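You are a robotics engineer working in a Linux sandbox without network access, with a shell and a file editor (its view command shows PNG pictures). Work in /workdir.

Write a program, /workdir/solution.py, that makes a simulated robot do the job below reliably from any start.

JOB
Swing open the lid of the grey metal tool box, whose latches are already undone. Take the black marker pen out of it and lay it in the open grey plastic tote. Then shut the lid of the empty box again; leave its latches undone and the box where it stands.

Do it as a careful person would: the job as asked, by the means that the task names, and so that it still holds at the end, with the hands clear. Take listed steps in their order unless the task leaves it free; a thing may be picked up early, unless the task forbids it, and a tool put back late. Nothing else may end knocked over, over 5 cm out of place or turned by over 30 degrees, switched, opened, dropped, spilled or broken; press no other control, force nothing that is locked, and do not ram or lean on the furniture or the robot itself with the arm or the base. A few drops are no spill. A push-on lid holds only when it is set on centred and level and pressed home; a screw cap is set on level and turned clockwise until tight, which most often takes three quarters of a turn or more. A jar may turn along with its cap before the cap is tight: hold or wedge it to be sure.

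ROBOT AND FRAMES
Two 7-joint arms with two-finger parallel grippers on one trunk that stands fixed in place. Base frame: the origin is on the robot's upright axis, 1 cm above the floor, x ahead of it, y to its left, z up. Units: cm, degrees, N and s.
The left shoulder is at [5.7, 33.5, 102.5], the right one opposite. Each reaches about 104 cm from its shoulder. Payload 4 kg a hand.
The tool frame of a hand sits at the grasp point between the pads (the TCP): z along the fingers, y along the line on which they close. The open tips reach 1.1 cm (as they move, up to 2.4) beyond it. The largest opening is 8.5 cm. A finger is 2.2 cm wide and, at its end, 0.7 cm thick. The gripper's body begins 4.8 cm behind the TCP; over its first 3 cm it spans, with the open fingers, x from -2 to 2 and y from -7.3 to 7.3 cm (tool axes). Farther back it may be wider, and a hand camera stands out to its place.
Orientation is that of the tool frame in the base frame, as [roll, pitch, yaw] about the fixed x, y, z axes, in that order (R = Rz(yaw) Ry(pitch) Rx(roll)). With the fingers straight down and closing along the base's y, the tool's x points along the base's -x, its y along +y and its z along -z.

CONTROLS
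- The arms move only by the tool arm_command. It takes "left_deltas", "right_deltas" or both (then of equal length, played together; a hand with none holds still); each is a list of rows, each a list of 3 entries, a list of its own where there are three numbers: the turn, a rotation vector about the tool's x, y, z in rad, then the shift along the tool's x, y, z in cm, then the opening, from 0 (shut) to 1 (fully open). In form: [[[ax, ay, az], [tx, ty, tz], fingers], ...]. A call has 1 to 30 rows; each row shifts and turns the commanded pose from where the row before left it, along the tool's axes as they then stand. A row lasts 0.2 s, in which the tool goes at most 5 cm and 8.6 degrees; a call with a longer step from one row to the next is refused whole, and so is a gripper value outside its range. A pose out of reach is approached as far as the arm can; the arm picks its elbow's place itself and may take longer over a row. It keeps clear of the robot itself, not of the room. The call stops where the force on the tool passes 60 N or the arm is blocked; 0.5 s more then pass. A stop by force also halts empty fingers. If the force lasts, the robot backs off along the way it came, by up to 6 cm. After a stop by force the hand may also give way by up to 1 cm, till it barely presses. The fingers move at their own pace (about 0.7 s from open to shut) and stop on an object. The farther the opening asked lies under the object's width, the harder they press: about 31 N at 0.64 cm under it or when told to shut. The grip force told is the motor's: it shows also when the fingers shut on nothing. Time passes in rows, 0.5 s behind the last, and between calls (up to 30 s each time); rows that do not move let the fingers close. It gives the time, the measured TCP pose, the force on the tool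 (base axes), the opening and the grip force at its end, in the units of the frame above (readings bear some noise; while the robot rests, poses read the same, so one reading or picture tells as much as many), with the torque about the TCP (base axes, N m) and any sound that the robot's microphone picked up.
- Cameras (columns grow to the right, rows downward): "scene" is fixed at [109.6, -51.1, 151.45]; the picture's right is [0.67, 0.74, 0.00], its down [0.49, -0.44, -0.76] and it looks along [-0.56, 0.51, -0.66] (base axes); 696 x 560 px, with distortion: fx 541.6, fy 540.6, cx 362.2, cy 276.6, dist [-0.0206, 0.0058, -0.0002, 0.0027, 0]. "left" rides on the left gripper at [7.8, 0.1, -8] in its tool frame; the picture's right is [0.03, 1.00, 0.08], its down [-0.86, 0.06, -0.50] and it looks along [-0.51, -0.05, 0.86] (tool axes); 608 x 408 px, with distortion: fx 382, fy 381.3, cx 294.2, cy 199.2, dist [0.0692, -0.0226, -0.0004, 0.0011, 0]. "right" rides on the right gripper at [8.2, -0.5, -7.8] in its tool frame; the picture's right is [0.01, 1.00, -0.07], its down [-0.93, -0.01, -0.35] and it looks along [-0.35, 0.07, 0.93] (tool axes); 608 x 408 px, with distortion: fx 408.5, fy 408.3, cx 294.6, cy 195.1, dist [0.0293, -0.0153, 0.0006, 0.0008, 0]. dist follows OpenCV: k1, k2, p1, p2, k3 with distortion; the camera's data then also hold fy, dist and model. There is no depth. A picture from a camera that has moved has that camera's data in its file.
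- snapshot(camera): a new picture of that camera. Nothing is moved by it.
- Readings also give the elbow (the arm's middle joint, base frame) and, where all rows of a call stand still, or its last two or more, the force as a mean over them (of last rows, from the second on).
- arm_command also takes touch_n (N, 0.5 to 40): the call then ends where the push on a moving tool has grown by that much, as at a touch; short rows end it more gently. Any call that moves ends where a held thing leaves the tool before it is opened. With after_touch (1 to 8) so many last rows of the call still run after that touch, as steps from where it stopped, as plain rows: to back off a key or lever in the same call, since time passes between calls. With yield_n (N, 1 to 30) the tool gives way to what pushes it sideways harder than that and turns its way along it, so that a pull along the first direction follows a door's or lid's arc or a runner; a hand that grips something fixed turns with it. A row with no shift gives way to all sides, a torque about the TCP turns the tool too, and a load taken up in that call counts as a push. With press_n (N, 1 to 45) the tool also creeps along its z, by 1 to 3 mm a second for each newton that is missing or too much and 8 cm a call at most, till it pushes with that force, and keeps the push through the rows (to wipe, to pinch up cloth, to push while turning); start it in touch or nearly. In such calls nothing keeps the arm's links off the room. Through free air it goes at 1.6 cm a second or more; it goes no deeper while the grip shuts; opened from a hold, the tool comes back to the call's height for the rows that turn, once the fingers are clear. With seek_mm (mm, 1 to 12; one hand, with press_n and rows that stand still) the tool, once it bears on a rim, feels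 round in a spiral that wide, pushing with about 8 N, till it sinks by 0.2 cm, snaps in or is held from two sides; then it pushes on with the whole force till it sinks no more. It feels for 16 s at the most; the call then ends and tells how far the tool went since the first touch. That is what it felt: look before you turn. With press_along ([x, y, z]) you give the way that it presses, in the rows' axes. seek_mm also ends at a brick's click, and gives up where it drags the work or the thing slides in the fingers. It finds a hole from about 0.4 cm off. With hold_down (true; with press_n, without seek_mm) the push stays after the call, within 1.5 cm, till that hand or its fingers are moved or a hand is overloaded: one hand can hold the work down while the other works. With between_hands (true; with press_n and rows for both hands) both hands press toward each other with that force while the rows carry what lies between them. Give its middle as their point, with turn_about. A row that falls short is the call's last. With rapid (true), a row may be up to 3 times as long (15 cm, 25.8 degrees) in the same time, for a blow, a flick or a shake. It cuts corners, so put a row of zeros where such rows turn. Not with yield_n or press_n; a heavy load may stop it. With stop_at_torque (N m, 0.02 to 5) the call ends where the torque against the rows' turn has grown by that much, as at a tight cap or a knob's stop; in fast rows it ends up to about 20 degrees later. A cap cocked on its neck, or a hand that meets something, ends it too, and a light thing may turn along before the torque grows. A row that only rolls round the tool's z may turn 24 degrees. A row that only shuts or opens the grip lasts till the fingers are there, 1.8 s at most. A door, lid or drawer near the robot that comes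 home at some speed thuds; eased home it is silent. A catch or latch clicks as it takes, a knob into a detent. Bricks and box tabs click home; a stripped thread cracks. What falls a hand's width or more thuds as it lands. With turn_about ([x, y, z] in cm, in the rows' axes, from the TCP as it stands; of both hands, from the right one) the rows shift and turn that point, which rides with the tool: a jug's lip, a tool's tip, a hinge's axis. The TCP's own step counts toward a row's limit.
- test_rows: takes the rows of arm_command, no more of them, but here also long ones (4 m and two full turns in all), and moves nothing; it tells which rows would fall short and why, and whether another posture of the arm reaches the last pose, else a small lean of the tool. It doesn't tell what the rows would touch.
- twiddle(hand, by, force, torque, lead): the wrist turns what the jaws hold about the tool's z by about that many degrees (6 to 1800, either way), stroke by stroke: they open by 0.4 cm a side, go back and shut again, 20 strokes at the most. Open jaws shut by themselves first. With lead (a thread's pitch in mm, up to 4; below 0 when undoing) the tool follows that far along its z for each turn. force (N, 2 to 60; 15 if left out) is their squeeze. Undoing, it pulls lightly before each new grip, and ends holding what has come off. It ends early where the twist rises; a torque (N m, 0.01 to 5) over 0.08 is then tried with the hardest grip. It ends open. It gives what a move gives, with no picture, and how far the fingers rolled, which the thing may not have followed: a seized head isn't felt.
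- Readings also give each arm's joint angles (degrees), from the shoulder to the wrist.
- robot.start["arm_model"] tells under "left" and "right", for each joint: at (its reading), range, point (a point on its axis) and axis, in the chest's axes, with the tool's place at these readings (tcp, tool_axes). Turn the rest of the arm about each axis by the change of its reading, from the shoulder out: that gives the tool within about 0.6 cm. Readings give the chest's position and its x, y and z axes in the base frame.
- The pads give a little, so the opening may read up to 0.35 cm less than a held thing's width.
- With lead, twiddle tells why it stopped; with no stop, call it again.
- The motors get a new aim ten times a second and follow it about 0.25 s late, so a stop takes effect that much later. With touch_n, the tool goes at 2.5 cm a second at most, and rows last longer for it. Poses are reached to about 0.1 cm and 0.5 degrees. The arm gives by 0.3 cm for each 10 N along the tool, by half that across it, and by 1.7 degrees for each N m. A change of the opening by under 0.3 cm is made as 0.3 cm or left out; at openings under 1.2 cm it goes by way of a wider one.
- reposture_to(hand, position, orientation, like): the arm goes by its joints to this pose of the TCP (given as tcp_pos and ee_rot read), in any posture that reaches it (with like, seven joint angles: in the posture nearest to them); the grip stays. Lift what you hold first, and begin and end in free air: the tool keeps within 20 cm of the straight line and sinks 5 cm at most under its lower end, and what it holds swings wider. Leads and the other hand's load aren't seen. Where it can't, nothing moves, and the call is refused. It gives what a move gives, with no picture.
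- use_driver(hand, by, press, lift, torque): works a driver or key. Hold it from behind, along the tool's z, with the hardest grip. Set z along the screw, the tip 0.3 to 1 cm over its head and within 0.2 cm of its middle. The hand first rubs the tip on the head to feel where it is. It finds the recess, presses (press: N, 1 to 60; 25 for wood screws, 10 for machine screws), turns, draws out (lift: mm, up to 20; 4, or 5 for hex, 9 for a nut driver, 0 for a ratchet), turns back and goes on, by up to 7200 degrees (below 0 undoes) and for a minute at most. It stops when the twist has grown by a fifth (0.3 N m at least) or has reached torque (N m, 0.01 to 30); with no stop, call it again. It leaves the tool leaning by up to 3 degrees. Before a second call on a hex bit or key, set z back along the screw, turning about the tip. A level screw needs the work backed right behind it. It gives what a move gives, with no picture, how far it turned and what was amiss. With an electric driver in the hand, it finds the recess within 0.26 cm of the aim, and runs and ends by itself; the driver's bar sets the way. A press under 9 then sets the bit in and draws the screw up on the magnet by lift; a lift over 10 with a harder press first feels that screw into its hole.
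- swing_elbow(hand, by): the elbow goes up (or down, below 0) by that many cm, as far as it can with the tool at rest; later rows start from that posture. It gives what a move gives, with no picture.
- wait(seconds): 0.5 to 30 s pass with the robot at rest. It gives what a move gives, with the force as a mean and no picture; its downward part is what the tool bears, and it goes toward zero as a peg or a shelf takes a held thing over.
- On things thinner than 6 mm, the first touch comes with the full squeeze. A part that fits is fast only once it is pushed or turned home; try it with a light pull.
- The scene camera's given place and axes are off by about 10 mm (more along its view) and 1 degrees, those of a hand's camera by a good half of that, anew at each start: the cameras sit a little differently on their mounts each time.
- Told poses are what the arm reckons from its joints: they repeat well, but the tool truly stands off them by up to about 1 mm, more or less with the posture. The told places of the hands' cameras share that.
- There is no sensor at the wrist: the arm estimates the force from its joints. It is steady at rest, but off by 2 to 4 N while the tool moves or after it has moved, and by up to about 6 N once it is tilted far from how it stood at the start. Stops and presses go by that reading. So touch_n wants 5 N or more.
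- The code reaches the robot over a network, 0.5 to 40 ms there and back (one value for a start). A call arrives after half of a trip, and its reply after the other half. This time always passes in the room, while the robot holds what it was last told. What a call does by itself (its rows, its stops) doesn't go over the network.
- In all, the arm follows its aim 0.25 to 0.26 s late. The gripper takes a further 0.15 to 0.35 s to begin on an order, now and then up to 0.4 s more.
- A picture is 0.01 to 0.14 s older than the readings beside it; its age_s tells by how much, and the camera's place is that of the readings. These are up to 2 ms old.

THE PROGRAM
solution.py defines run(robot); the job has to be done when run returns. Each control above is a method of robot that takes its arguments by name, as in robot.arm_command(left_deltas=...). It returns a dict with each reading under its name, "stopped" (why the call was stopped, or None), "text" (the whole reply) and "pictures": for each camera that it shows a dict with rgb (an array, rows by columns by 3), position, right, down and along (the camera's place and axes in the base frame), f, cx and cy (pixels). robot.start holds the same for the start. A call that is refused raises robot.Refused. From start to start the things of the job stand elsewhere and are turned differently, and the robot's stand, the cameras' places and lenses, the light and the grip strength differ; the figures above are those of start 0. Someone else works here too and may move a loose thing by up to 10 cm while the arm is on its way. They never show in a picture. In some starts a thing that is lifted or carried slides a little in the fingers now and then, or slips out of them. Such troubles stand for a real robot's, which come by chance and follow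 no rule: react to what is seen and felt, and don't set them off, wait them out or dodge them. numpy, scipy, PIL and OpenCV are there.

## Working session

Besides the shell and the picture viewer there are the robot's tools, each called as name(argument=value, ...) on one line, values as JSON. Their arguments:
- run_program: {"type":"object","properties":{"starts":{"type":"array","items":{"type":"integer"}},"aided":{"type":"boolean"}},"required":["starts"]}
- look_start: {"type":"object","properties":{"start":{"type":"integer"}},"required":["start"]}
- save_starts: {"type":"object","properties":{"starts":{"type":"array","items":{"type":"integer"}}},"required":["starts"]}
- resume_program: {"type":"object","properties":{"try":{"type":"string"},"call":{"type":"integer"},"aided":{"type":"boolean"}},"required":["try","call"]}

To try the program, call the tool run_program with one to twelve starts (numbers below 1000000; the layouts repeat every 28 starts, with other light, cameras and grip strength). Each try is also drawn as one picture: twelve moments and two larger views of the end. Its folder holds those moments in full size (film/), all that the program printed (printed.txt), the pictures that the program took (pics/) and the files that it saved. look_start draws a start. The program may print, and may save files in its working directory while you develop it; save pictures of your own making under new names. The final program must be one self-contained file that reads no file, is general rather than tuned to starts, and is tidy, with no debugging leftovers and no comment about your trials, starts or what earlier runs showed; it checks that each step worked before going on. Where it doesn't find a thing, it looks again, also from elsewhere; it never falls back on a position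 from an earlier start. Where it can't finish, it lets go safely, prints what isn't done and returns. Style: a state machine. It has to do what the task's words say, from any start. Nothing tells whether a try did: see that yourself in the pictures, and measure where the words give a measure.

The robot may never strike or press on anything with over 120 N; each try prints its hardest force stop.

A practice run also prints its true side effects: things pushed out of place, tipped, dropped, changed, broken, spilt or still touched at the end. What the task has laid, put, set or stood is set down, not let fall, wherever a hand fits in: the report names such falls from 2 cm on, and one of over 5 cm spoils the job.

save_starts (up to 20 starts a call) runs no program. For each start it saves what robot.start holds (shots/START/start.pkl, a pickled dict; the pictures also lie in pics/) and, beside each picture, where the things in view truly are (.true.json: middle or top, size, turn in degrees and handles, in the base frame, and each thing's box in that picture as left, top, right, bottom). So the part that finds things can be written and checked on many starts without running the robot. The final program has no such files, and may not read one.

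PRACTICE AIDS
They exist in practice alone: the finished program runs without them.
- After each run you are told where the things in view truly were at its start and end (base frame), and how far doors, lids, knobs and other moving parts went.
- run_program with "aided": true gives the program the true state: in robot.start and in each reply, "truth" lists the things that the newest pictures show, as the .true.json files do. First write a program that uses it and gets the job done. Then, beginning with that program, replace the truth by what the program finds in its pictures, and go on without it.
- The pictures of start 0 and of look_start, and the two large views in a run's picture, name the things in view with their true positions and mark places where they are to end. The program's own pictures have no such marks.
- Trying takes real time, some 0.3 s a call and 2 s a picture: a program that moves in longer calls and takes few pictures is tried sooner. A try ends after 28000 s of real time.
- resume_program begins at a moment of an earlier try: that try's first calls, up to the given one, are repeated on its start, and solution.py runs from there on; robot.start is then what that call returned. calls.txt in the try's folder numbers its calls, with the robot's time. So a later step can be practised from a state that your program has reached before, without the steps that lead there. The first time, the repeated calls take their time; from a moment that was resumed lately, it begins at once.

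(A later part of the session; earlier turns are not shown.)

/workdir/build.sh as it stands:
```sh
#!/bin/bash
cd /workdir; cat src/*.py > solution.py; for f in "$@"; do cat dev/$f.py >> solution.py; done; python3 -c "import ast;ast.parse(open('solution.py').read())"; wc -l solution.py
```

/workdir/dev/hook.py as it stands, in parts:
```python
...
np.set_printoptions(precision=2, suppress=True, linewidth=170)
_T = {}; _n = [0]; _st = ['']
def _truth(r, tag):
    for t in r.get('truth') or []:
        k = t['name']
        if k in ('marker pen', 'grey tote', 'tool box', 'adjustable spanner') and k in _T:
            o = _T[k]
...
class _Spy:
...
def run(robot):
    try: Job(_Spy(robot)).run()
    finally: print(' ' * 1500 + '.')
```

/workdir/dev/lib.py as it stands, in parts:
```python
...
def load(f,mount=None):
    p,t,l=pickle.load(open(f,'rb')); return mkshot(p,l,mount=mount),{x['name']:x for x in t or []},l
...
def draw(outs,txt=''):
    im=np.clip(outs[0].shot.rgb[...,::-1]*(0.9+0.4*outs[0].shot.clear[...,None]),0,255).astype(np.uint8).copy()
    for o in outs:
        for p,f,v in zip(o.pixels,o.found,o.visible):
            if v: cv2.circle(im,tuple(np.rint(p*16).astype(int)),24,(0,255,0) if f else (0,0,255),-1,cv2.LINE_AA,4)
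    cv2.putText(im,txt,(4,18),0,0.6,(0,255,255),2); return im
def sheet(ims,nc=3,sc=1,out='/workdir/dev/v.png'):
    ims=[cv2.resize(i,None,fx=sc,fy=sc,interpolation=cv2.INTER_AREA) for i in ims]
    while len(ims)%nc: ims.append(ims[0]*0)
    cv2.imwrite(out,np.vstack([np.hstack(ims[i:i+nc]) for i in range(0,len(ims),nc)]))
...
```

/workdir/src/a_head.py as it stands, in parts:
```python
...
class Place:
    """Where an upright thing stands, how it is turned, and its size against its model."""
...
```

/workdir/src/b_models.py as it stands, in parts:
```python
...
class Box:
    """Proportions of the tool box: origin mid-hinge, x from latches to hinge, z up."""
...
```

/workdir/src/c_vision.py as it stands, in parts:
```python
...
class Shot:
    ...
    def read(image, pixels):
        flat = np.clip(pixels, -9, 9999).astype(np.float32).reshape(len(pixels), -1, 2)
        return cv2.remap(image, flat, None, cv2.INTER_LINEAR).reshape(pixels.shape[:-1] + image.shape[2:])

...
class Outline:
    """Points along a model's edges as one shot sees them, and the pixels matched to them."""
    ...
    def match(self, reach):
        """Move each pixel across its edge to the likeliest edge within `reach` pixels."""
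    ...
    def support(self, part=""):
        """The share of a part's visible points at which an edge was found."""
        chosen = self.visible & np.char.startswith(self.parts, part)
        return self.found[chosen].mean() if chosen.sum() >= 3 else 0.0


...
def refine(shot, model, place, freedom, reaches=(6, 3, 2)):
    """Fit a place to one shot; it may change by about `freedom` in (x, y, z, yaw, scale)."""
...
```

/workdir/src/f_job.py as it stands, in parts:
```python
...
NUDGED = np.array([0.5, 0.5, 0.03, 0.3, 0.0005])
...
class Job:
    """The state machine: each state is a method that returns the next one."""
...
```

```bash
cd /workdir && head -110 runs/008_start0/printed.txt | cut -c1-220
```

```text
STATE stand_aside
    arm r 3.5 [40.43, -43.19, 121.69] F [-1.1, -1.1, 0.4] w 8.51 q [-15, 13, 46, 81, -48, 115, 163] -0.0 
STATE find_box
    arm l 9.7 [54.71, 21.72, 123.93] F [1.6, -1.8, -0.6] w 8.51 q [-13, 5, -32, 76, 8, 68, -16] -0.0 
    shot 1 left
STATE survey_box
    arm l 15.7 [51.03, 22.11, 113.95] F [0.9, -0.2, 1.2] w 8.51 q [-6, 2, -29, 95, 18, 58, -86] -0.0 
    shot 2 left
    arm l 21.6 [50.69, 14.73, 114.11] F [0.0, 0.2, -0.2] w 8.51 q [-17, 17, -50, 78, 11, 74, 47] -0.0 
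    shot 3 left
    arm l 26.4 [46.45, 18.06, 109.36] F [1.2, -1.6, -1.1] w 8.51 q [-38, -19, -55, 127, -7, 14, -13] -0.0 
    shot 4 left
    arm l 30.8 [46.11, 18.81, 94.66] F [1.3, -1.3, 0.1] w 8.51 q [-97, -18, -114, 131, -21, 8, -3] -0.0 
    shot 5 left
  box [70.92 18.9  86.47] 0.22 1.0215 open False true [70.3, 18.9, 87.3] mount [-0.4  -0.64  0.16  0.26 -0.17  0.15]
STATE open_lid
    arm l 34.2 [46.17, 18.8, 94.54] F [0.4, -0.6, 0.2] w 8.51 q [-98, -18, -114, 131, -21, 8, -3] -0.0 
    shot 6 left
    arm l 36.9 [48.94, 18.79, 90.88] F [1.3, -1.5, -0.3] w 8.51 q [-123, -21, -140, 131, -24, -1, 1] -0.0 
    arm l 38.9 [48.73, 18.82, 90.83] F [0.4, 0.5, -0.4] w 6.1 q [-122, -21, -139, 131, -24, -1, 1] 0.0 
    arm l 45.4 [76.76, 18.95, 108.29] F [-4.7, -0.9, -10.4] w 6.1 q [-153, -46, -132, 43, -34, 75, 3] 103.9 
      TRUTH tool box [60.6, 18.9, 81.3] -180.0 -> [60.8, 18.9, 81.3] -180.0 [75.0, 87.6]
    arm l 48.8 [78.61, 18.93, 108.2] F [-2.4, -0.9, -6.9] w 6.1 q [-156, -49, -133, 36, -36, 78, 2] 105.0 stopped in row 13 (left hand): the force on the tool changed by as much as was asked; the commanded pose now lies 
      TRUTH tool box [60.8, 18.9, 81.3] -180.0 -> [62.3, 18.9, 81.3] -180.0 [75.0, 87.6]
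    arm l 50.1 [78.57, 18.9, 108.23] F [0.4, -1.0, 0.2] w 8.51 q [-155, -49, -133, 37, -36, 77, 2] 105.0 
    arm l 51.2 [76.47, 18.92, 112.73] F [0.5, -0.3, -0.8] w 8.51 q [-155, -46, -131, 34, -35, 82, 1] 105.0 
  box [70.98 18.87 86.47] 0.15 1.0215 open False true [72.1, 18.9, 87.3] mount [-0.4  -0.64  0.16  0.26 -0.17  0.15]
STATE check_box
    arm l 54.1 [56.99, 18.57, 118.03] F [0.7, -1.7, 0.3] w 8.51 q [-112, -11, -117, 86, -11, 53, -2] 105.0 
    shot 7 left
    arm l 57.9 [57.08, 25.7, 118.04] F [1.4, -1.4, 0.1] w 8.51 q [-118, -8, -115, 88, -15, 53, 10] 105.0 
    shot 8 left
  box [72.91 18.69 86.46] -0.22 1.0215 open True true [72.1, 18.9, 87.3] mount [-0.4  -0.64  0.16  0.26 -0.17  0.15]
STATE find_tote
    arm l 62.8 [55.98, -16.66, 115.7] F [1.2, -1.7, 0.1] w 8.51 q [-111, -36, -131, 54, -26, 63, -15] 105.0 
    shot 9 left
    arm l 66.8 [56.0, -23.28, 113.82] F [1.2, -2.1, -0.3] w 8.51 q [-117, -47, -133, 33, -30, 75, -20] 105.0 
    shot 10 left
    shot 11 right
  tote [ 60.61 -26.    85.77] -1.4 1.031 [(array([ 8.89,  4.65, -8.21]), array([ 2.05, 10.33,  2.5 ]))] watched [ 60.85 -25.37  85.77]
STATE find_pen
    arm l 72.9 [58.97, 18.52, 118.11] F [2.4, -1.6, -0.3] w 8.51 q [-118, -14, -120, 83, -16, 54, 2] 105.0 
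    shot 12 left
  pen Marker(middle=array([62.44, 19.04, 75.13]), axis=array([ 0., -1.,  0.])) held None
STATE take_pen
    arm l 80.7 [62.48, 19.82, 97.93] F [0.7, -0.4, 1.8] w 4.4 q [-162, -43, -140, 67, -48, 86, 112] 105.0 
    arm l 81.5 [62.48, 19.84, 97.94] F [0.9, -0.4, 1.6] w 4.4 q [-162, -43, -140, 67, -48, 86, 111] 105.0 
    shot 13 left
    arm l 84.5 [62.38, 19.82, 81.92] F [-0.4, -1.6, 1.7] w 4.4 q [-160, -54, -140, 79, -58, 72, 126] 105.0 
    shot 14 left
    arm l 87.1 [62.26, 19.83, 92.93] F [-0.2, -1.2, -0.3] w 4.4 q [-159, -46, -137, 73, -52, 82, 117] 105.0 
  pen Marker(middle=array([62.26, 19.03, 75.13]), axis=array([ 0., -1.,  0.])) held None
STATE find_pen
    arm l 91.7 [58.9, 18.63, 118.1] F [1.1, -2.4, 0.3] w 8.51 q [-108, -21, -98, 83, -32, 59, 13] 105.0 
    shot 15 left
  pen Marker(middle=array([62.47, 19.02, 75.13]), axis=array([ 0., -1.,  0.])) held None
STATE take_pen
    arm l 99.5 [62.41, 19.77, 97.91] F [-0.7, -1.2, 1.1] w 4.37 q [-160, -44, -137, 67, -50, 87, 112] 105.0 
    arm l 100.2 [62.42, 19.8, 97.92] F [-0.6, -1.5, 0.5] w 4.37 q [-160, -44, -137, 67, -50, 87, 112] 105.0 
    shot 16 left
    arm l 103.1 [62.37, 19.93, 82.04] F [0.3, -1.3, 0.5] w 4.37 q [-160, -54, -140, 79, -58, 72, 126] 105.0 
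    shot 17 left
    arm l 105.4 [62.43, 20.09, 78.51] F [-0.5, -1.3, 0.9] w 4.37 q [-161, -57, -142, 80, -59, 68, 128] 105.0 
    arm l 107.2 [62.42, 20.06, 77.92] F [-0.6, -0.4, 1.3] w 4.37 q [-160, -59, -138, 80, -62, 70, 129] 105.0 stopped in row 6 (left hand): the force on the tool changed by as much as was asked; the commanded pose now lie
    arm l 108.7 [62.4, 20.03, 78.13] F [-0.1, -1.0, 4.1] w 1.66 q [-160, -59, -138, 80, -62, 70, 129] 105.0 
    arm l 110.5 [62.37, 20.07, 93.01] F [0.3, -2.0, -0.8] w 1.66 q [-158, -47, -133, 72, -54, 84, 118] 105.0 
      TRUTH marker pen [62.3, 18.9, 76.3] -90.0 -> [62.2, 18.9, 91.2] -90.0 [90.3, 92.1]
  pen Marker(middle=array([62.26, 19.24, 75.14]), axis=array([ 0., -1.,  0.])) held Marker(middle=array([-0.39,  0.15,  3.07]), axis=array([ 0.93, -0.  ,  0.38]))
STATE carry_pen
    arm l 114.3 [60.43, -23.2, 92.93] F [0.6, 0.6, -0.9] w 1.66 q [-126, -63, -127, 37, -59, 74, 37] 105.0 
      TRUTH marker pen [62.2, 18.9, 91.2] -90.0 -> [60.9, -24.3, 90.8] -62.0 [89.7, 91.9]
    shot 18 right
  spot [-0.26  2.74 -7.45] -60
STATE lay_pen
    arm l 117.2 [60.51, -23.24, 79.94] F [0.3, -1.1, -0.3] w 1.66 q [-123, -71, -129, 47, -65, 61, 46] 105.0 
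      TRUTH marker pen [60.9, -24.3, 90.8] -62.0 -> [61.0, -24.3, 77.8] -62.0 [76.7, 78.9]
    arm l 119.9 [60.57, -23.29, 78.49] F [-0.4, -0.8, 2.8] w 1.66 q [-123, -72, -131, 48, -64, 59, 46] 105.0 
      TRUTH marker pen [61.0, -24.3, 77.8] -62.0 -> [61.0, -24.3, 76.4] -61.0 [75.4, 77.4]
    arm l 121.2 [60.52, -23.24, 78.34] F [-1.1, -0.1, 0.2] w 3.15 q [-124, -72, -131, 47, -64, 60, 46] 105.0 
    arm l 122.7 [60.42, -23.2, 92.99] F [1.3, -0.7, -0.3] w 3.15 q [-126, -64, -126, 36, -59, 75, 37] 105.0 
STATE check_pen
    test: left hand would fall short: row 1, 2, 3, 4 (row 1: joint 4 at its end (1 is at the shoulder); short by 9.4 cm and 0.0 degrees; another posture of the arm reaches the last pose)
    arm l 126.1 [56.05, -23.09, 113.99] F [1.8, -1.7, -0.8] w 8.47 q [-114, -51, -110, 31, -51, 81, -16] 105.0 
    shot 19 left
STATE check_box
    arm l 131.8 [58.94, 18.48, 118.21] F [1.6, -1.5, -0.8] w 8.47 q [-107, -24, -94, 83, -36, 61, 16] 105.0 
    shot 20 left
  box [72.87 18.9  86.47] -0.1 1.0217 open True true [72.1, 18.9, 87.3] mount [-0.4  -0.64  0.16  0.26 -0.17  0.15]
STATE shut_lid
    arm l 136.8 [78.5, 18.8, 111.48] F [1.1, -1.5, -0.1] w 8.47 q [-152, -50, -118, 36, -48, 80, 5] 105.0 
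    shot 21 left
  box [72.87 18.9  86.47] -0.1 1.0217 open True true [72.1, 18.9, 87.3] mount [-0.4  -0.64  0.16  0.26 -0.17  0.15]
STATE check_box
    arm l 141.2 [58.93, 18.54, 118.2] F [2.5, -1.1, -0.5] w 8.47 q [-110, -18, -105, 83, -26, 57, 9] 105.0 
    shot 22 left
    arm l 145.0 [58.92, 25.62, 118.27] F [2.9, -2.1, -0.5] w 8.47 q [-118, -14, -106, 85, -27, 57, 18] 105.0 
    shot 23 left
  box [72.86 18.8  86.48] 0.07 1.0219 open True true [72.1, 18.9, 87.3] mount [-0.4  -0.64  0.16  0.26 -0.17  0.15]
STATE shut_lid
    arm l 150.0 [78.5, 18.82, 111.73] F [-0.3, -1.4, -1.2] w 8.47 q [-154, -48, -126, 36, -41, 79, 3] 105.0 
    shot 24 left
  box [72.86 18.8  86.48] 0.07 1.0219 open True true [72.1, 18.9, 87.3] mount [-0.4  -0.64  0.16  0.26 -0.17  0.15]
STATE check_box
    arm l 154.3 [58.91, 18.37, 118.21] F [3.2, -1.5, -0.2] w 8.47 q [-116, -15, -116, 83, -17, 55, 3] 105.0 
    shot 25 left
  box [72.88 18.9  86.48] -0.08 1.0219 open True true [72.1, 18.9, 87.3] mount [-0.4  -0.64  0.16  0.26 -0.17  0.15]
STATE shut_lid
    arm l 159.2 [78.52, 18.83, 111.81] F [1.6, -1.2, 0.7] w 8.47 q [-155, -47, -133, 36, -34, 77, 1] 105.0 
    shot 26 left
  box [72.88 18.9  86.48] -0.08 1.0219 open True true [72.1, 18.9, 87.3] mount [-0.4  -0.64  0.16  0.26 -0.17  0.15]
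```

View /workdir/runs/008_start0/film.png

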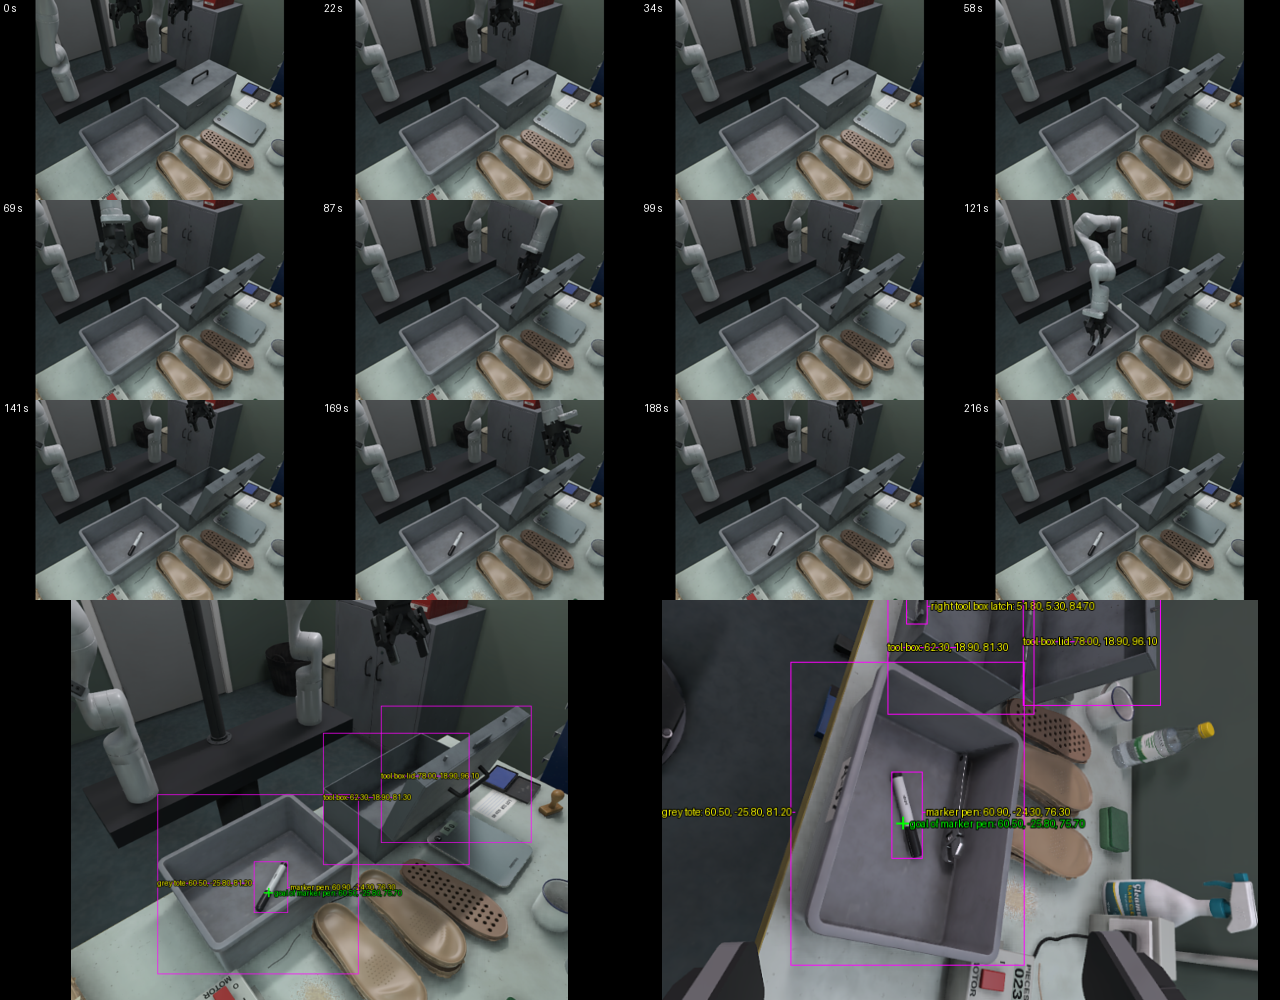

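```bash
cd /workdir && python3 - <<'EOF'
s=open('dev/hook.py').read()
s=s.replace("_T = {}; _n = [0]; _st = ['']","_T = {}; _n = [0]; _st = ['']\n_log = open('log.txt', 'w'); _print = print\ndef print(*a):\n    _print(*a, file=_log, flush=True)\n    if a and str(a[0])[:1] != ' ' and a[0] != 'STATE': _print(*a)")
s=s.replace("""    try: Job(_Spy(robot)).run()
    finally: print(' ' * 1500 + '.')""","    Job(_Spy(robot)).run()")
open('dev/hook.py','w').write(s)
EOF
cat > dev/t4.py <<'EOF'
exec(open('/workdir/dev/lib.py').read())
ims=[]
d='runs/008_start0'
box=Place(np.array([72.87,18.9,86.47]),-0.1,1.0217)
for n in ['07','08','21']:
    f=glob.glob(f'{d}/p{n}*')[0]; l=pickle.load(open(f,'rb'))[2]
    s,T,l=load(f,l['mount']); o=Outline(s,Box.open_edges,box); o.found[:]=True; ims.append(draw([o]))
    p=refine(s,Box.open_edges,box,NUDGED,(9,5,3)); o=Outline(s,Box.open_edges,p).match(3); ims.append(draw([o],f'{o.support():.2f}'))
sheet(ims,2,1)
EOF
python3 dev/t4.py
```

```text
(no output)
```

View /workdir/dev/v.png

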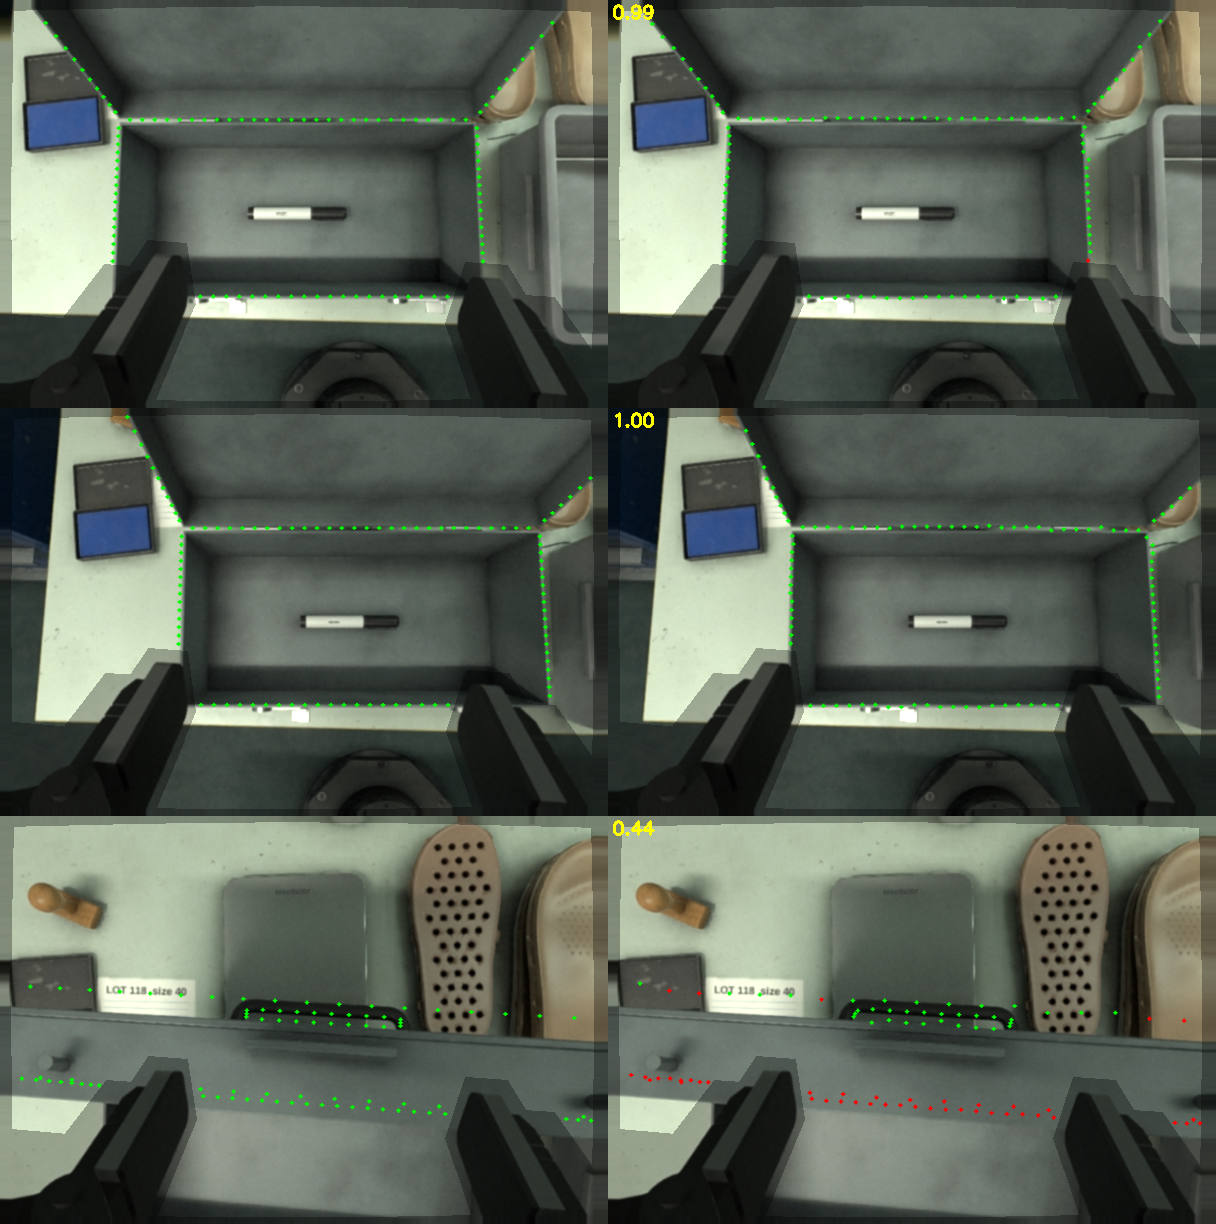

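```bash
cd /workdir && cat > dev/cheat.py <<'EOF'
# ---- dev cheat: steer by the true box
def _true_box():
    d = np.array(_T['left tool box latch']['pivot']) - _T['right tool box latch']['pivot']
    return Place(np.array(_T['tool box lid']['pivot']), np.degrees(np.arctan2(-d[0], d[1])), _T['tool box']['size'][1] / 40)
_sl = Job.sight_lip
def sight_lip(self):
    self.box = _true_box(); r = _sl(self); self.box = _true_box()
    return r if _st[0] == 'survey_box' else True
Job.sight_lip = sight_lip
_sb = Job.sight_box
def sight_box(self, *a):
    r = _sb(self, *a)
    if _st[0] == 'find_box': return r
    self.box = _true_box(); self.lid_open = _T['tool box lid']['now'] > 50
    return True
Job.sight_box = sight_box
MAX_VISITS = 3
EOF
./build.sh hook cheat; python3 - <<'EOF'
import pickle
p,t,l=pickle.load(open('/workdir/runs/008_start0/p04_survey_box_l.pkl','rb'))
for x in t: print(x)
print({k:v for k,v in p.items() if k!='rgb'})
EOF
```

```text
1130 solution.py
{'name': 'tool box lid', 'centre': [60.2, 18.9, 90.7], 'handles': [[60.3, 18.9, 94.5]], 'moves': 'turns', 'axis': [-0.01, 1.0, 0.0], 'pivot': [70.3, 18.9, 87.3], 'now': -0.0, 'shut_open': [0.0, 105.0]}
{'name': 'grey tote', 'centre': [60.5, -25.8, 81.2], 'size': [34.9, 26.2, 12.3], 'yaw': -91.0, 'tilt': 0, 'foot_top_z': [75.0, 87.3]}
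{'name': 'left tool box latch', 'centre': [49.9, 27.7, 84.7], 'handles': [[49.1, 25.7, 84.4]], 'moves': 'turns', 'axis': [1.0, 0.01, 0.0], 'pivot': [50.4, 30.1, 84.7], 'now': 80.0, 'shut_open': [0.0, 80.0]}
{'name': 'right tool box latch', 'centre': [50.0, 5.2, 84.7], 'handles': [[49.3, 3.2, 84.4]], 'moves': 'turns', 'axis': [1.0, 0.01, 0.0], 'pivot': [50.5, 7.6, 84.7], 'now': 80.0, 'shut_open': [0.0, 80.0]}
{'name': 'tool box', 'centre': [60.5, 18.9, 81.3], 'size': [20.2, 39.9, 12.6], 'yaw': -180.0, 'tilt': 0, 'foot_top_z': [75.0, 87.6]}
{'position': array([ 44.96,  18.34, 120.6 ]), 'right': array([ 0.0082, -1.    ,  0.0038]), 'down': array([-0.9345, -0.0089, -0.3558]), 'along': array([ 3.559e-01, -6.000e-04, -9.345e-01]), 'f': 382.0, 'cx': 294.2, 'cy': 199.2, 'fy': 381.3, 'dist': array([ 0.0692, -0.0226, -0.0004,  0.0011,  0.    ]), 'model': 'radial', 'age_s': 0.049}
```

run_program(starts=[2,3,4,5,6,7,8,9,10,11,12,24], aided=true)

```text
start 2: the program ran to its end; ended at 140 s after 100 calls; force stops 0; side effects: none; picture: runs/009_start2/film.png
truly, at the start (base frame, cm): tool box lid middle [60.3, 22.9, 92.9], turned to -0.0 degrees (shut 0.0, open 105.0); grey tote middle [58.4, -21.1, 83.0], turned -94.0 degrees; right tool box latch middle [48.7, 9.5, 86.7], turned to 80.0 degrees (shut 0.0, open 80.0); left tool box latch middle [50.3, 32.8, 86.7], turned to 80.0 degrees (shut 0.0, open 80.0)
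truly, at the end (base frame, cm): tool box lid middle [60.0, 22.9, 92.9], turned to -0.0 degrees (shut 0.0, open 105.0); marker pen middle [58.3, -21.0, 78.1], turned -79.0 degrees; grey tote middle [58.4, -21.1, 83.0], turned -94.0 degrees; left tool box latch middle [50.1, 32.7, 86.7], turned to 80.0 degrees (shut 0.0, open 80.0); right tool box latch middle [48.6, 9.5, 86.7], turned to 80.0 degrees (shut 0.0, open 80.0); tool box middle [60.3, 22.9, 83.2], turned 176.0 degrees; untrimmed left sole middle [54.8, -64.0, 86.6], turned -88.0 degrees
truly, parts that move: tool box lid turns from 0 (shut) to 105 (open) degrees: -0 at the start, -0 to 105 on the way, -0 at the end; right tool box latch turns from 0 (shut) to 80 (open) degrees: 80 at the start, 80 to 80 on the way, 80 at the end; left tool box latch turns from 0 (shut) to 80 (open) degrees: 80 at the start, 80 to 80 on the way, 80 at the end; bench scale tare button slides from 0 (shut) to 2 (open) mm: -0 at the start, -0 to -0 on the way, -0 at the end; motor switch turns from 8 (shut) to -8 (open) degrees: 8 at the start, 8 to 8 on the way, 8 at the end; lamp switch turns from 8 (shut) to -8 (open) degrees: -8 at the start, -8 to -8 on the way, -8 at the end; reset key slides from 0 (shut) to 3 (open) mm: -0 at the start, -0 to -0 on the way, -0 at the end
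Done: the pen is in the tote, the lid is shut.

start 3: the program ran to its end; ended at 131 s after 94 calls; force stops 0; side effects: none; picture: runs/009_start3/film.png
truly, at the start (base frame, cm): tool box lid middle [56.0, 29.7, 90.7], turned to -0.0 degrees (shut 0.0, open 105.0); grey tote middle [60.5, -12.7, 81.7], turned -86.0 degrees; right tool box latch middle [47.4, 15.5, 84.8], turned to 80.0 degrees (shut 0.0, open 80.0); adjustable spanner middle [69.8, -16.9, 85.9], turned -147.0 degrees; left tool box latch middle [45.2, 37.3, 84.8], turned to 80.0 degrees (shut 0.0, open 80.0); black rubber string middle [72.3, 1.2, 75.5]
truly, at the end (base frame, cm): tool box lid middle [55.9, 29.8, 90.7], turned to -0.0 degrees (shut 0.0, open 105.0); marker pen middle [60.3, -8.8, 76.9], turned -86.0 degrees; grey tote middle [60.5, -12.7, 81.7], turned -86.0 degrees; left tool box latch middle [45.1, 37.4, 84.8], turned to 80.0 degrees (shut 0.0, open 80.0); right tool box latch middle [47.3, 15.6, 84.8], turned to 80.0 degrees (shut 0.0, open 80.0); tool box middle [56.2, 29.8, 81.5], turned -174.0 degrees
truly, parts that move: tool box lid turns from 0 (shut) to 105 (open) degrees: -0 at the start, -0 to 105 on the way, -0 at the end; right tool box latch turns from 0 (shut) to 80 (open) degrees: 80 at the start, 80 to 80 on the way, 80 at the end; left tool box latch turns from 0 (shut) to 80 (open) degrees: 80 at the start, 80 to 80 on the way, 80 at the end; bench scale tare button slides from 0 (shut) to 2 (open) mm: -0 at the start, -0 to -0 on the way, -0 at the end; motor switch turns from 8 (shut) to -8 (open) degrees: 8 at the start, 8 to 8 on the way, 8 at the end; lamp switch turns from 8 (shut) to -8 (open) degrees: -8 at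 the start, -8 to -8 on the way, -8 at the end; reset key slides from 0 (shut) to 3 (open) mm: -0 at the start, -0 to -0 on the way, -0 at the end
Done: the pen is in the tote, the lid is shut.

start 4: the program ran to its end; ended at 174 s after 126 calls; force stops 0; side effects: none; picture: runs/009_start4/film.png
truly, at the start (base frame, cm): tool box lid middle [59.3, 22.8, 90.0], turned to -0.0 degrees (shut 0.0, open 105.0); grey tote middle [64.9, -19.0, 81.8], turned -83.0 degrees; left tool box latch middle [48.4, 28.8, 84.5], turned to 80.0 degrees (shut 0.0, open 80.0); right tool box latch middle [52.8, 8.7, 84.5], turned to 80.0 degrees (shut 0.0, open 80.0); tool box middle [59.5, 22.9, 81.5], turned -168.0 degrees
truly, at the end (base frame, cm): tool box lid middle [59.4, 22.8, 90.0], turned to -0.0 degrees (shut 0.0, open 105.0); marker pen middle [64.8, -17.0, 77.0], turned -68.0 degrees; grey tote middle [64.9, -19.0, 81.8], turned -83.0 degrees; left tool box latch middle [48.5, 28.7, 84.5], turned to 80.0 degrees (shut 0.0, open 80.0); right tool box latch middle [52.9, 8.6, 84.5], turned to 80.0 degrees (shut 0.0, open 80.0); tool box middle [59.6, 22.8, 81.5], turned -168.0 degrees; bench scale tare button middle [78.7, 29.5, 77.6], slid to -0.0 (shut 0.0, open 0.2)
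truly, parts that move: tool box lid turns from 0 (shut) to 105 (open) degrees: -0 at the start, -0 to 105 on the way, -0 at the end; left tool box latch turns from 0 (shut) to 80 (open) degrees: 80 at the start, 80 to 80 on the way, 80 at the end; right tool box latch turns from 0 (shut) to 80 (open) degrees: 80 at the start, 80 to 80 on the way, 80 at the end; bench scale tare button slides from 0 (shut) to 2 (open) mm: -0 at the start, -0 to -0 on the way, -0 at the end; motor switch turns from 8 (shut) to -8 (open) degrees: 8 at the start, 8 to 8 on the way, 8 at the end; lamp switch turns from 8 (shut) to -8 (open) degrees: -8 at the start, -8 to -8 on the way, -8 at the end; reset key slides from 0 (shut) to 3 (open) mm: -0 at the start, -0 to -0 on the way, -0 at the end
The pen has slipped out of the fingers.
Done: the pen is in the tote, the lid is shut.

start 5: the program ran to its end; ended at 133 s after 95 calls; force stops 0; side effects: none; picture: runs/009_start5/film.png
truly, at the start (base frame, cm): tool box lid middle [60.8, 21.1, 90.3], turned to -0.0 degrees (shut 0.0, open 105.0); grey tote middle [61.5, -21.9, 81.7], turned -91.0 degrees; left tool box latch middle [51.7, 29.9, 84.6], turned to 80.0 degrees (shut 0.0, open 80.0); right tool box latch middle [50.6, 8.9, 84.6], turned to 80.0 degrees (shut 0.0, open 80.0); tool box middle [61.1, 21.1, 81.5], turned 177.0 degrees
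truly, at the end (base frame, cm): tool box lid middle [60.9, 20.8, 90.3], turned to -0.0 degrees (shut 0.0, open 105.0); marker pen middle [61.6, -20.0, 76.9], turned -76.0 degrees; grey tote middle [61.5, -21.9, 81.7], turned -91.0 degrees; left tool box latch middle [51.7, 29.5, 84.6], turned to 80.0 degrees (shut 0.0, open 80.0); right tool box latch middle [50.7, 8.5, 84.6], turned to 80.0 degrees (shut 0.0, open 80.0); tool box middle [61.1, 20.8, 81.5], turned 177.0 degrees; bench scale tare button middle [78.9, 19.2, 77.5], slid to -0.0 (shut 0.0, open 0.2)
truly, parts that move: tool box lid turns from 0 (shut) to 105 (open) degrees: -0 at the start, -0 to 105 on the way, -0 at the end; left tool box latch turns from 0 (shut) to 80 (open) degrees: 80 at the start, 80 to 80 on the way, 80 at the end; right tool box latch turns from 0 (shut) to 80 (open) degrees: 80 at the start, 80 to 80 on the way, 80 at the end; bench scale tare button slides from 0 (shut) to 2 (open) mm: -0 at the start, -0 to -0 on the way, -0 at the end; motor switch turns from 8 (shut) to -8 (open) degrees: 8 at the start, 8 to 8 on the way, 8 at the end; lamp switch turns from 8 (shut) to -8 (open) degrees: -8 at the start, -8 to -8 on the way, -8 at the end; reset key slides from 0 (shut) to 3 (open) mm: -0 at the start, -0 to -0 on the way, -0 at the end
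Done: the pen is in the tote, the lid is shut.

start 6: the program ran to its end; ended at 137 s after 97 calls; force stops 0; side effects: none; picture: runs/009_start6/film.png
truly, at the start (base frame, cm): tool box lid middle [55.7, 30.3, 92.6], turned to -0.0 degrees (shut 0.0, open 105.0); grey tote middle [61.2, -13.4, 82.4], turned -84.0 degrees; right tool box latch middle [46.5, 15.1, 86.3], turned to 80.0 degrees (shut 0.0, open 80.0); left tool box latch middle [44.1, 38.4, 86.3], turned to 80.0 degrees (shut 0.0, open 80.0); tool box middle [55.9, 30.3, 82.8], turned -174.0 degrees
truly, at the end (base frame, cm): tool box lid middle [55.6, 30.2, 92.6], turned to -0.0 degrees (shut 0.0, open 105.0); marker pen middle [59.4, -14.3, 77.5], turned -40.0 degrees; grey tote middle [61.2, -13.4, 82.4], turned -84.0 degrees; left tool box latch middle [44.0, 38.2, 86.3], turned to 80.0 degrees (shut 0.0, open 80.0); right tool box latch middle [46.5, 14.9, 86.3], turned to 80.0 degrees (shut 0.0, open 80.0); tool box middle [55.9, 30.2, 82.8], turned -174.0 degrees
truly, parts that move: tool box lid turns from 0 (shut) to 105 (open) degrees: -0 at the start, -0 to 105 on the way, -0 at the end; right tool box latch turns from 0 (shut) to 80 (open) degrees: 80 at the start, 80 to 80 on the way, 80 at the end; left tool box latch turns from 0 (shut) to 80 (open) degrees: 80 at the start, 80 to 80 on the way, 80 at the end; bench scale tare button slides from 0 (shut) to 2 (open) mm: -0 at the start, -0 to -0 on the way, -0 at the end; motor switch turns from 8 (shut) to -8 (open) degrees: 8 at the start, 8 to 8 on the way, 8 at the end; lamp switch turns from 8 (shut) to -8 (open) degrees: -8 at the start, -8 to -8 on the way, -8 at the end; reset key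 slides from 0 (shut) to 3 (open) mm: -0 at the start, -0 to -0 on the way, -0 at the end
Done: the pen is in the tote, the lid is shut.

start 7: the program ran to its end; ended at 132 s after 98 calls; force stops 0; side effects: none; picture: runs/009_start7/film.png
truly, at the start (base frame, cm): tool box lid middle [64.5, 14.5, 92.6], turned to -0.0 degrees (shut 0.0, open 105.0); grey tote middle [60.8, -29.1, 83.0], turned -96.0 degrees; left tool box latch middle [54.6, 24.0, 86.5], turned to 80.0 degrees (shut 0.0, open 80.0); right tool box latch middle [53.4, 1.2, 86.5], turned to 80.0 degrees (shut 0.0, open 80.0); tool box middle [64.8, 14.5, 83.1], turned 177.0 degrees; adjustable spanner middle [69.4, -35.4, 87.1], turned -160.0 degrees
truly, at the end (base frame, cm): tool box lid middle [64.2, 14.6, 92.6], turned to -0.0 degrees (shut 0.0, open 105.0); marker pen middle [60.7, -27.1, 78.2], turned -66.0 degrees; grey tote middle [60.8, -29.1, 83.0], turned -96.0 degrees; left tool box latch middle [54.3, 24.1, 86.5], turned to 80.0 degrees (shut 0.0, open 80.0); right tool box latch middle [53.1, 1.3, 86.5], turned to 80.0 degrees (shut 0.0, open 80.0); tool box middle [64.5, 14.6, 83.1], turned 177.0 degrees
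truly, parts that move: tool box lid turns from 0 (shut) to 105 (open) degrees: -0 at the start, -0 to 105 on the way, -0 at the end; left tool box latch turns from 0 (shut) to 80 (open) degrees: 80 at the start, 80 to 80 on the way, 80 at the end; right tool box latch turns from 0 (shut) to 80 (open) degrees: 80 at the start, 80 to 80 on the way, 80 at the end; bench scale tare button slides from 0 (shut) to 2 (open) mm: -0 at the start, -0 to -0 on the way, -0 at the end; motor switch turns from 8 (shut) to -8 (open) degrees: 8 at the start, 8 to 8 on the way, 8 at the end; lamp switch turns from 8 (shut) to -8 (open) degrees: -8 at the start, -8 to -8 on the way, -8 at the end
Done: the pen is in the tote, the lid is shut.

start 8: the program ran to its end; ended at 156 s after 115 calls; force stops 0; side effects: none; picture: runs/009_start8/film.png
truly, at the start (base frame, cm): tool box lid middle [62.6, 23.7, 91.8], turned to -0.0 degrees (shut 0.0, open 105.0); grey tote middle [65.4, -23.1, 82.6], turned -88.0 degrees; left tool box latch middle [52.1, 31.8, 85.9], turned to 80.0 degrees (shut 0.0, open 80.0); right tool box latch middle [53.5, 9.9, 85.9], turned to 80.0 degrees (shut 0.0, open 80.0); tool box middle [62.9, 23.7, 82.7], turned -177.0 degrees
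truly, at the end (base frame, cm): tool box lid middle [62.5, 23.7, 91.8], turned to -0.0 degrees (shut 0.0, open 105.0); marker pen middle [65.3, -19.3, 78.0], turned -43.0 degrees; grey tote middle [65.4, -23.1, 82.6], turned -88.0 degrees; left tool box latch middle [52.0, 31.7, 85.9], turned to 80.0 degrees (shut 0.0, open 80.0); right tool box latch middle [53.3, 9.8, 85.9], turned to 80.0 degrees (shut 0.0, open 80.0); tool box middle [62.7, 23.7, 82.7], turned -177.0 degrees; bench scale tare button middle [77.9, 24.8, 78.4], slid to -0.0 (shut 0.0, open 0.2)
truly, parts that move: tool box lid turns from 0 (shut) to 105 (open) degrees: -0 at the start, -0 to 105 on the way, -0 at the end; left tool box latch turns from 0 (shut) to 80 (open) degrees: 80 at the start, 80 to 80 on the way, 80 at the end; right tool box latch turns from 0 (shut) to 80 (open) degrees: 80 at the start, 80 to 80 on the way, 80 at the end; bench scale tare button slides from 0 (shut) to 2 (open) mm: -0 at the start, -0 to -0 on the way, -0 at the end; motor switch turns from 8 (shut) to -8 (open) degrees: 8 at the start, 8 to 8 on the way, 8 at the end; lamp switch turns from 8 (shut) to -8 (open) degrees: -8 at the start, -8 to -8 on the way, -8 at the end; reset key slides from 0 (shut) to 3 (open) mm: -0 at the start, -0 to -0 on the way, -0 at the end
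The pen has slipped out of the fingers.
Done: the pen is in the tote, the lid is shut.

start 9: the program ran to its end; ended at 125 s after 98 calls; force stops 0; side effects: none; picture: runs/009_start9/film.png
truly, at the start (base frame, cm): tool box lid middle [66.0, 15.7, 92.3], turned to -0.0 degrees (shut 0.0, open 105.0); grey tote middle [60.7, -25.0, 83.0], turned -98.0 degrees; right tool box latch middle [53.9, 4.0, 86.4], turned to 80.0 degrees (shut 0.0, open 80.0); left tool box latch middle [57.4, 25.9, 86.4], turned to 80.0 degrees (shut 0.0, open 80.0)
truly, at the end (base frame, cm): tool box lid middle [65.8, 15.5, 92.3], turned to -0.0 degrees (shut 0.0, open 105.0); marker pen middle [61.1, -20.9, 78.2], turned -53.0 degrees; grey tote middle [60.7, -25.0, 83.0], turned -98.0 degrees; left tool box latch middle [57.1, 25.7, 86.4], turned to 80.0 degrees (shut 0.0, open 80.0); right tool box latch middle [53.8, 3.8, 86.4], turned to 80.0 degrees (shut 0.0, open 80.0); tool box middle [66.0, 15.5, 83.1], turned 171.0 degrees
truly, parts that move: tool box lid turns from 0 (shut) to 105 (open) degrees: -0 at the start, -0 to 105 on the way, -0 at the end; right tool box latch turns from 0 (shut) to 80 (open) degrees: 80 at the start, 80 to 80 on the way, 80 at the end; left tool box latch turns from 0 (shut) to 80 (open) degrees: 80 at the start, 80 to 80 on the way, 80 at the end; motor switch turns from 8 (shut) to -8 (open) degrees: 8 at the start, 8 to 8 on the way, 8 at the end; lamp switch turns from 8 (shut) to -8 (open) degrees: -8 at the start, -8 to -8 on the way, -8 at the end
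Done: the pen is in the tote, the lid is shut.

start 10: the program ran to its end; ended at 135 s after 97 calls; force stops 0; side effects: none; picture: runs/009_start10/film.png
truly, at the start (base frame, cm): tool box lid middle [56.4, 29.3, 92.1], turned to -0.0 degrees (shut 0.0, open 105.0); grey tote middle [62.6, -14.3, 82.0], turned -83.0 degrees; right tool box latch middle [47.5, 14.0, 85.8], turned to 80.0 degrees (shut 0.0, open 80.0); left tool box latch middle [44.8, 37.3, 85.8], turned to 80.0 degrees (shut 0.0, open 80.0)
truly, at the end (base frame, cm): tool box lid middle [56.4, 29.4, 92.1], turned to -0.0 degrees (shut 0.0, open 105.0); marker pen middle [62.5, -14.7, 77.1], turned -84.0 degrees; grey tote middle [62.6, -14.3, 82.0], turned -83.0 degrees; left tool box latch middle [44.8, 37.3, 85.8], turned to 80.0 degrees (shut 0.0, open 80.0); tool box middle [56.7, 29.4, 82.4], turned -174.0 degrees
truly, parts that move: tool box lid turns from 0 (shut) to 105 (open) degrees: -0 at the start, -0 to 105 on the way, -0 at the end; right tool box latch turns from 0 (shut) to 80 (open) degrees: 80 at the start, 80 to 80 on the way, 80 at the end; left tool box latch turns from 0 (shut) to 80 (open) degrees: 80 at the start, 80 to 80 on the way, 80 at the end; motor switch turns from 8 (shut) to -8 (open) degrees: 8 at the start, 8 to 8 on the way, 8 at the end; lamp switch turns from 8 (shut) to -8 (open) degrees: -8 at the start, -8 to -8 on the way, -8 at the end; reset key slides from 0 (shut) to 3 (open) mm: -0 at the start, -0 to -0 on the way, -0 at the end
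Done: the pen is in the tote, the lid is shut.

start 11: the program ran to its end; ended at 133 s after 97 calls; force stops 0; side effects: none; picture: runs/009_start11/film.png
truly, at the start (base frame, cm): tool box lid middle [56.7, 25.5, 92.2], turned to -0.0 degrees (shut 0.0, open 105.0); grey tote middle [58.4, -20.7, 82.5], turned -90.0 degrees; right tool box latch middle [46.6, 11.9, 86.2], turned to 80.0 degrees (shut 0.0, open 80.0); left tool box latch middle [46.5, 34.2, 86.2], turned to 80.0 degrees (shut 0.0, open 80.0)
truly, at the end (base frame, cm): tool box lid middle [56.8, 25.5, 92.2], turned to -0.0 degrees (shut 0.0, open 105.0); marker pen middle [58.7, -20.6, 78.1], turned -90.0 degrees; grey tote middle [58.4, -20.7, 82.5], turned -90.0 degrees; left tool box latch middle [46.6, 34.3, 86.2], turned to 80.0 degrees (shut 0.0, open 80.0); right tool box latch middle [46.6, 12.0, 86.2], turned to 80.0 degrees (shut 0.0, open 80.0); tool box middle [57.0, 25.5, 82.9], turned -180.0 degrees
truly, parts that move: tool box lid turns from 0 (shut) to 105 (open) degrees: -0 at the start, -0 to 105 on the way, -0 at the end; right tool box latch turns from 0 (shut) to 80 (open) degrees: 80 at the start, 80 to 80 on the way, 80 at the end; left tool box latch turns from 0 (shut) to 80 (open) degrees: 80 at the start, 80 to 80 on the way, 80 at the end; bench scale tare button slides from 0 (shut) to 2 (open) mm: -0 at the start, -0 to -0 on the way, -0 at the end; motor switch turns from 8 (shut) to -8 (open) degrees: 8 at the start, 8 to 8 on the way, 8 at the end; lamp switch turns from 8 (shut) to -8 (open) degrees: -8 at the start, -8 to -8 on the way, -8 at the end; reset key slides from 0 (shut) to 3 (open) mm: -0 at the start,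 -0 to -0 on the way, -0 at the end
Done: the pen is in the tote, the lid is shut.

start 12: the program ran to its end; ended at 153 s after 104 calls; force stops 0; side effects: none; picture: runs/009_start12/film.png
truly, at the start (base frame, cm): tool box lid middle [63.0, 23.3, 90.0], turned to -0.0 degrees (shut 0.0, open 105.0); grey tote middle [58.6, -27.3, 81.1], turned 86.0 degrees; adjustable spanner middle [49.4, -21.4, 85.6], turned 36.0 degrees; right tool box latch middle [52.6, 11.2, 84.3], turned to 80.0 degrees (shut 0.0, open 80.0); left tool box latch middle [54.1, 32.2, 84.3], turned to 80.0 degrees (shut 0.0, open 80.0); tool box middle [63.3, 23.2, 81.2], turned 176.0 degrees; black rubber string middle [74.4, -10.4, 75.5]
truly, at the end (base frame, cm): tool box lid middle [78.0, 22.2, 95.0], turned to 105.0 degrees (shut 0.0, open 105.0); marker pen middle [61.8, 7.7, 82.2], turned -109.0 degrees; grey tote middle [58.6, -27.3, 81.1], turned 86.0 degrees; right tool box latch middle [52.7, 11.2, 84.3], turned to 80.0 degrees (shut 0.0, open 80.0); tool box middle [63.4, 23.2, 81.2], turned 176.0 degrees; left tool box latch middle [54.2, 32.1, 84.3], turned to 80.0 degrees (shut 0.0, open 80.0); black rubber string middle [74.4, -10.4, 75.5]; perforated left midsole middle [92.0, 8.5, 76.8], turned -86.0 degrees; adjustable spanner middle [49.4, -21.4, 85.6], turned 36.0 degrees; untrimmed left sole middle [89.9, -5.8, 79.6], turned -89.0 degrees; untrimmed left sole middle [90.2, -5.5, 76.8], turned -94.0 degrees; bench scale middle [91.1, 27.9, 76.2], turned -96.0 degrees; untrimmed right sole middle [88.8, -19.5, 79.6], turned -96.0 degrees
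truly, parts that move: tool box lid turns from 0 (shut) to 105 (open) degrees: -0 at the start, -0 to 105 on the way, 105 at the end; right tool box latch turns from 0 (shut) to 80 (open) degrees: 80 at the start, 80 to 80 on the way, 80 at the end; left tool box latch turns from 0 (shut) to 80 (open) degrees: 80 at the start, 80 to 80 on the way, 80 at the end; bench scale tare button slides from 0 (shut) to 2 (open) mm: -0 at the start, -0 to -0 on the way, -0 at the end; motor switch turns from 8 (shut) to -8 (open) degrees: 8 at the start, 8 to 8 on the way, 8 at the end
The pen has slipped out of the fingers.
Not done: the marker pen isn't laid in the tote; the lid isn't shut

start 24: the program ran to its end; ended at 132 s after 101 calls; force stops 0; side effects: none; picture: runs/009_start24/film.png
truly, at the start (base frame, cm): tool box lid middle [62.3, 24.9, 92.3], turned to -0.0 degrees (shut 0.0, open 105.0); grey tote middle [67.6, -18.8, 81.5], turned -84.0 degrees; left tool box latch middle [50.6, 33.2, 85.9], turned to 80.0 degrees (shut 0.0, open 80.0); right tool box latch middle [52.9, 9.5, 85.9], turned to 80.0 degrees (shut 0.0, open 80.0)
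truly, at the end (base frame, cm): tool box lid middle [62.1, 24.9, 92.3], turned to -0.0 degrees (shut 0.0, open 105.0); marker pen middle [65.9, -13.5, 77.0], turned -39.0 degrees; grey tote middle [67.6, -18.8, 81.5], turned -84.0 degrees; left tool box latch middle [50.5, 33.2, 85.9], turned to 80.0 degrees (shut 0.0, open 80.0); right tool box latch middle [52.7, 9.5, 85.9], turned to 80.0 degrees (shut 0.0, open 80.0); tool box middle [62.4, 24.9, 82.3], turned -175.0 degrees
truly, parts that move: tool box lid turns from 0 (shut) to 105 (open) degrees: -0 at the start, -0 to 105 on the way, -0 at the end; left tool box latch turns from 0 (shut) to 80 (open) degrees: 80 at the start, 80 to 80 on the way, 80 at the end; right tool box latch turns from 0 (shut) to 80 (open) degrees: 80 at the start, 80 to 80 on the way, 80 at the end; motor switch turns from 8 (shut) to -8 (open) degrees: 8 at the start, 8 to 8 on the way, 8 at the end; bench scale tare button slides from 0 (shut) to 2 (open) mm: -0 at the start, -0 to -0 on the way, -0 at the end; lamp switch turns from 8 (shut) to -8 (open) degrees: -8 at the start, -8 to -8 on the way, -8 at the end; reset key slides from 0 (shut) to 3 (open) mm: -0 at the start, -0 to -0 on the way, -0 at the end
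Done: the pen is in the tote, the lid is shut.
```

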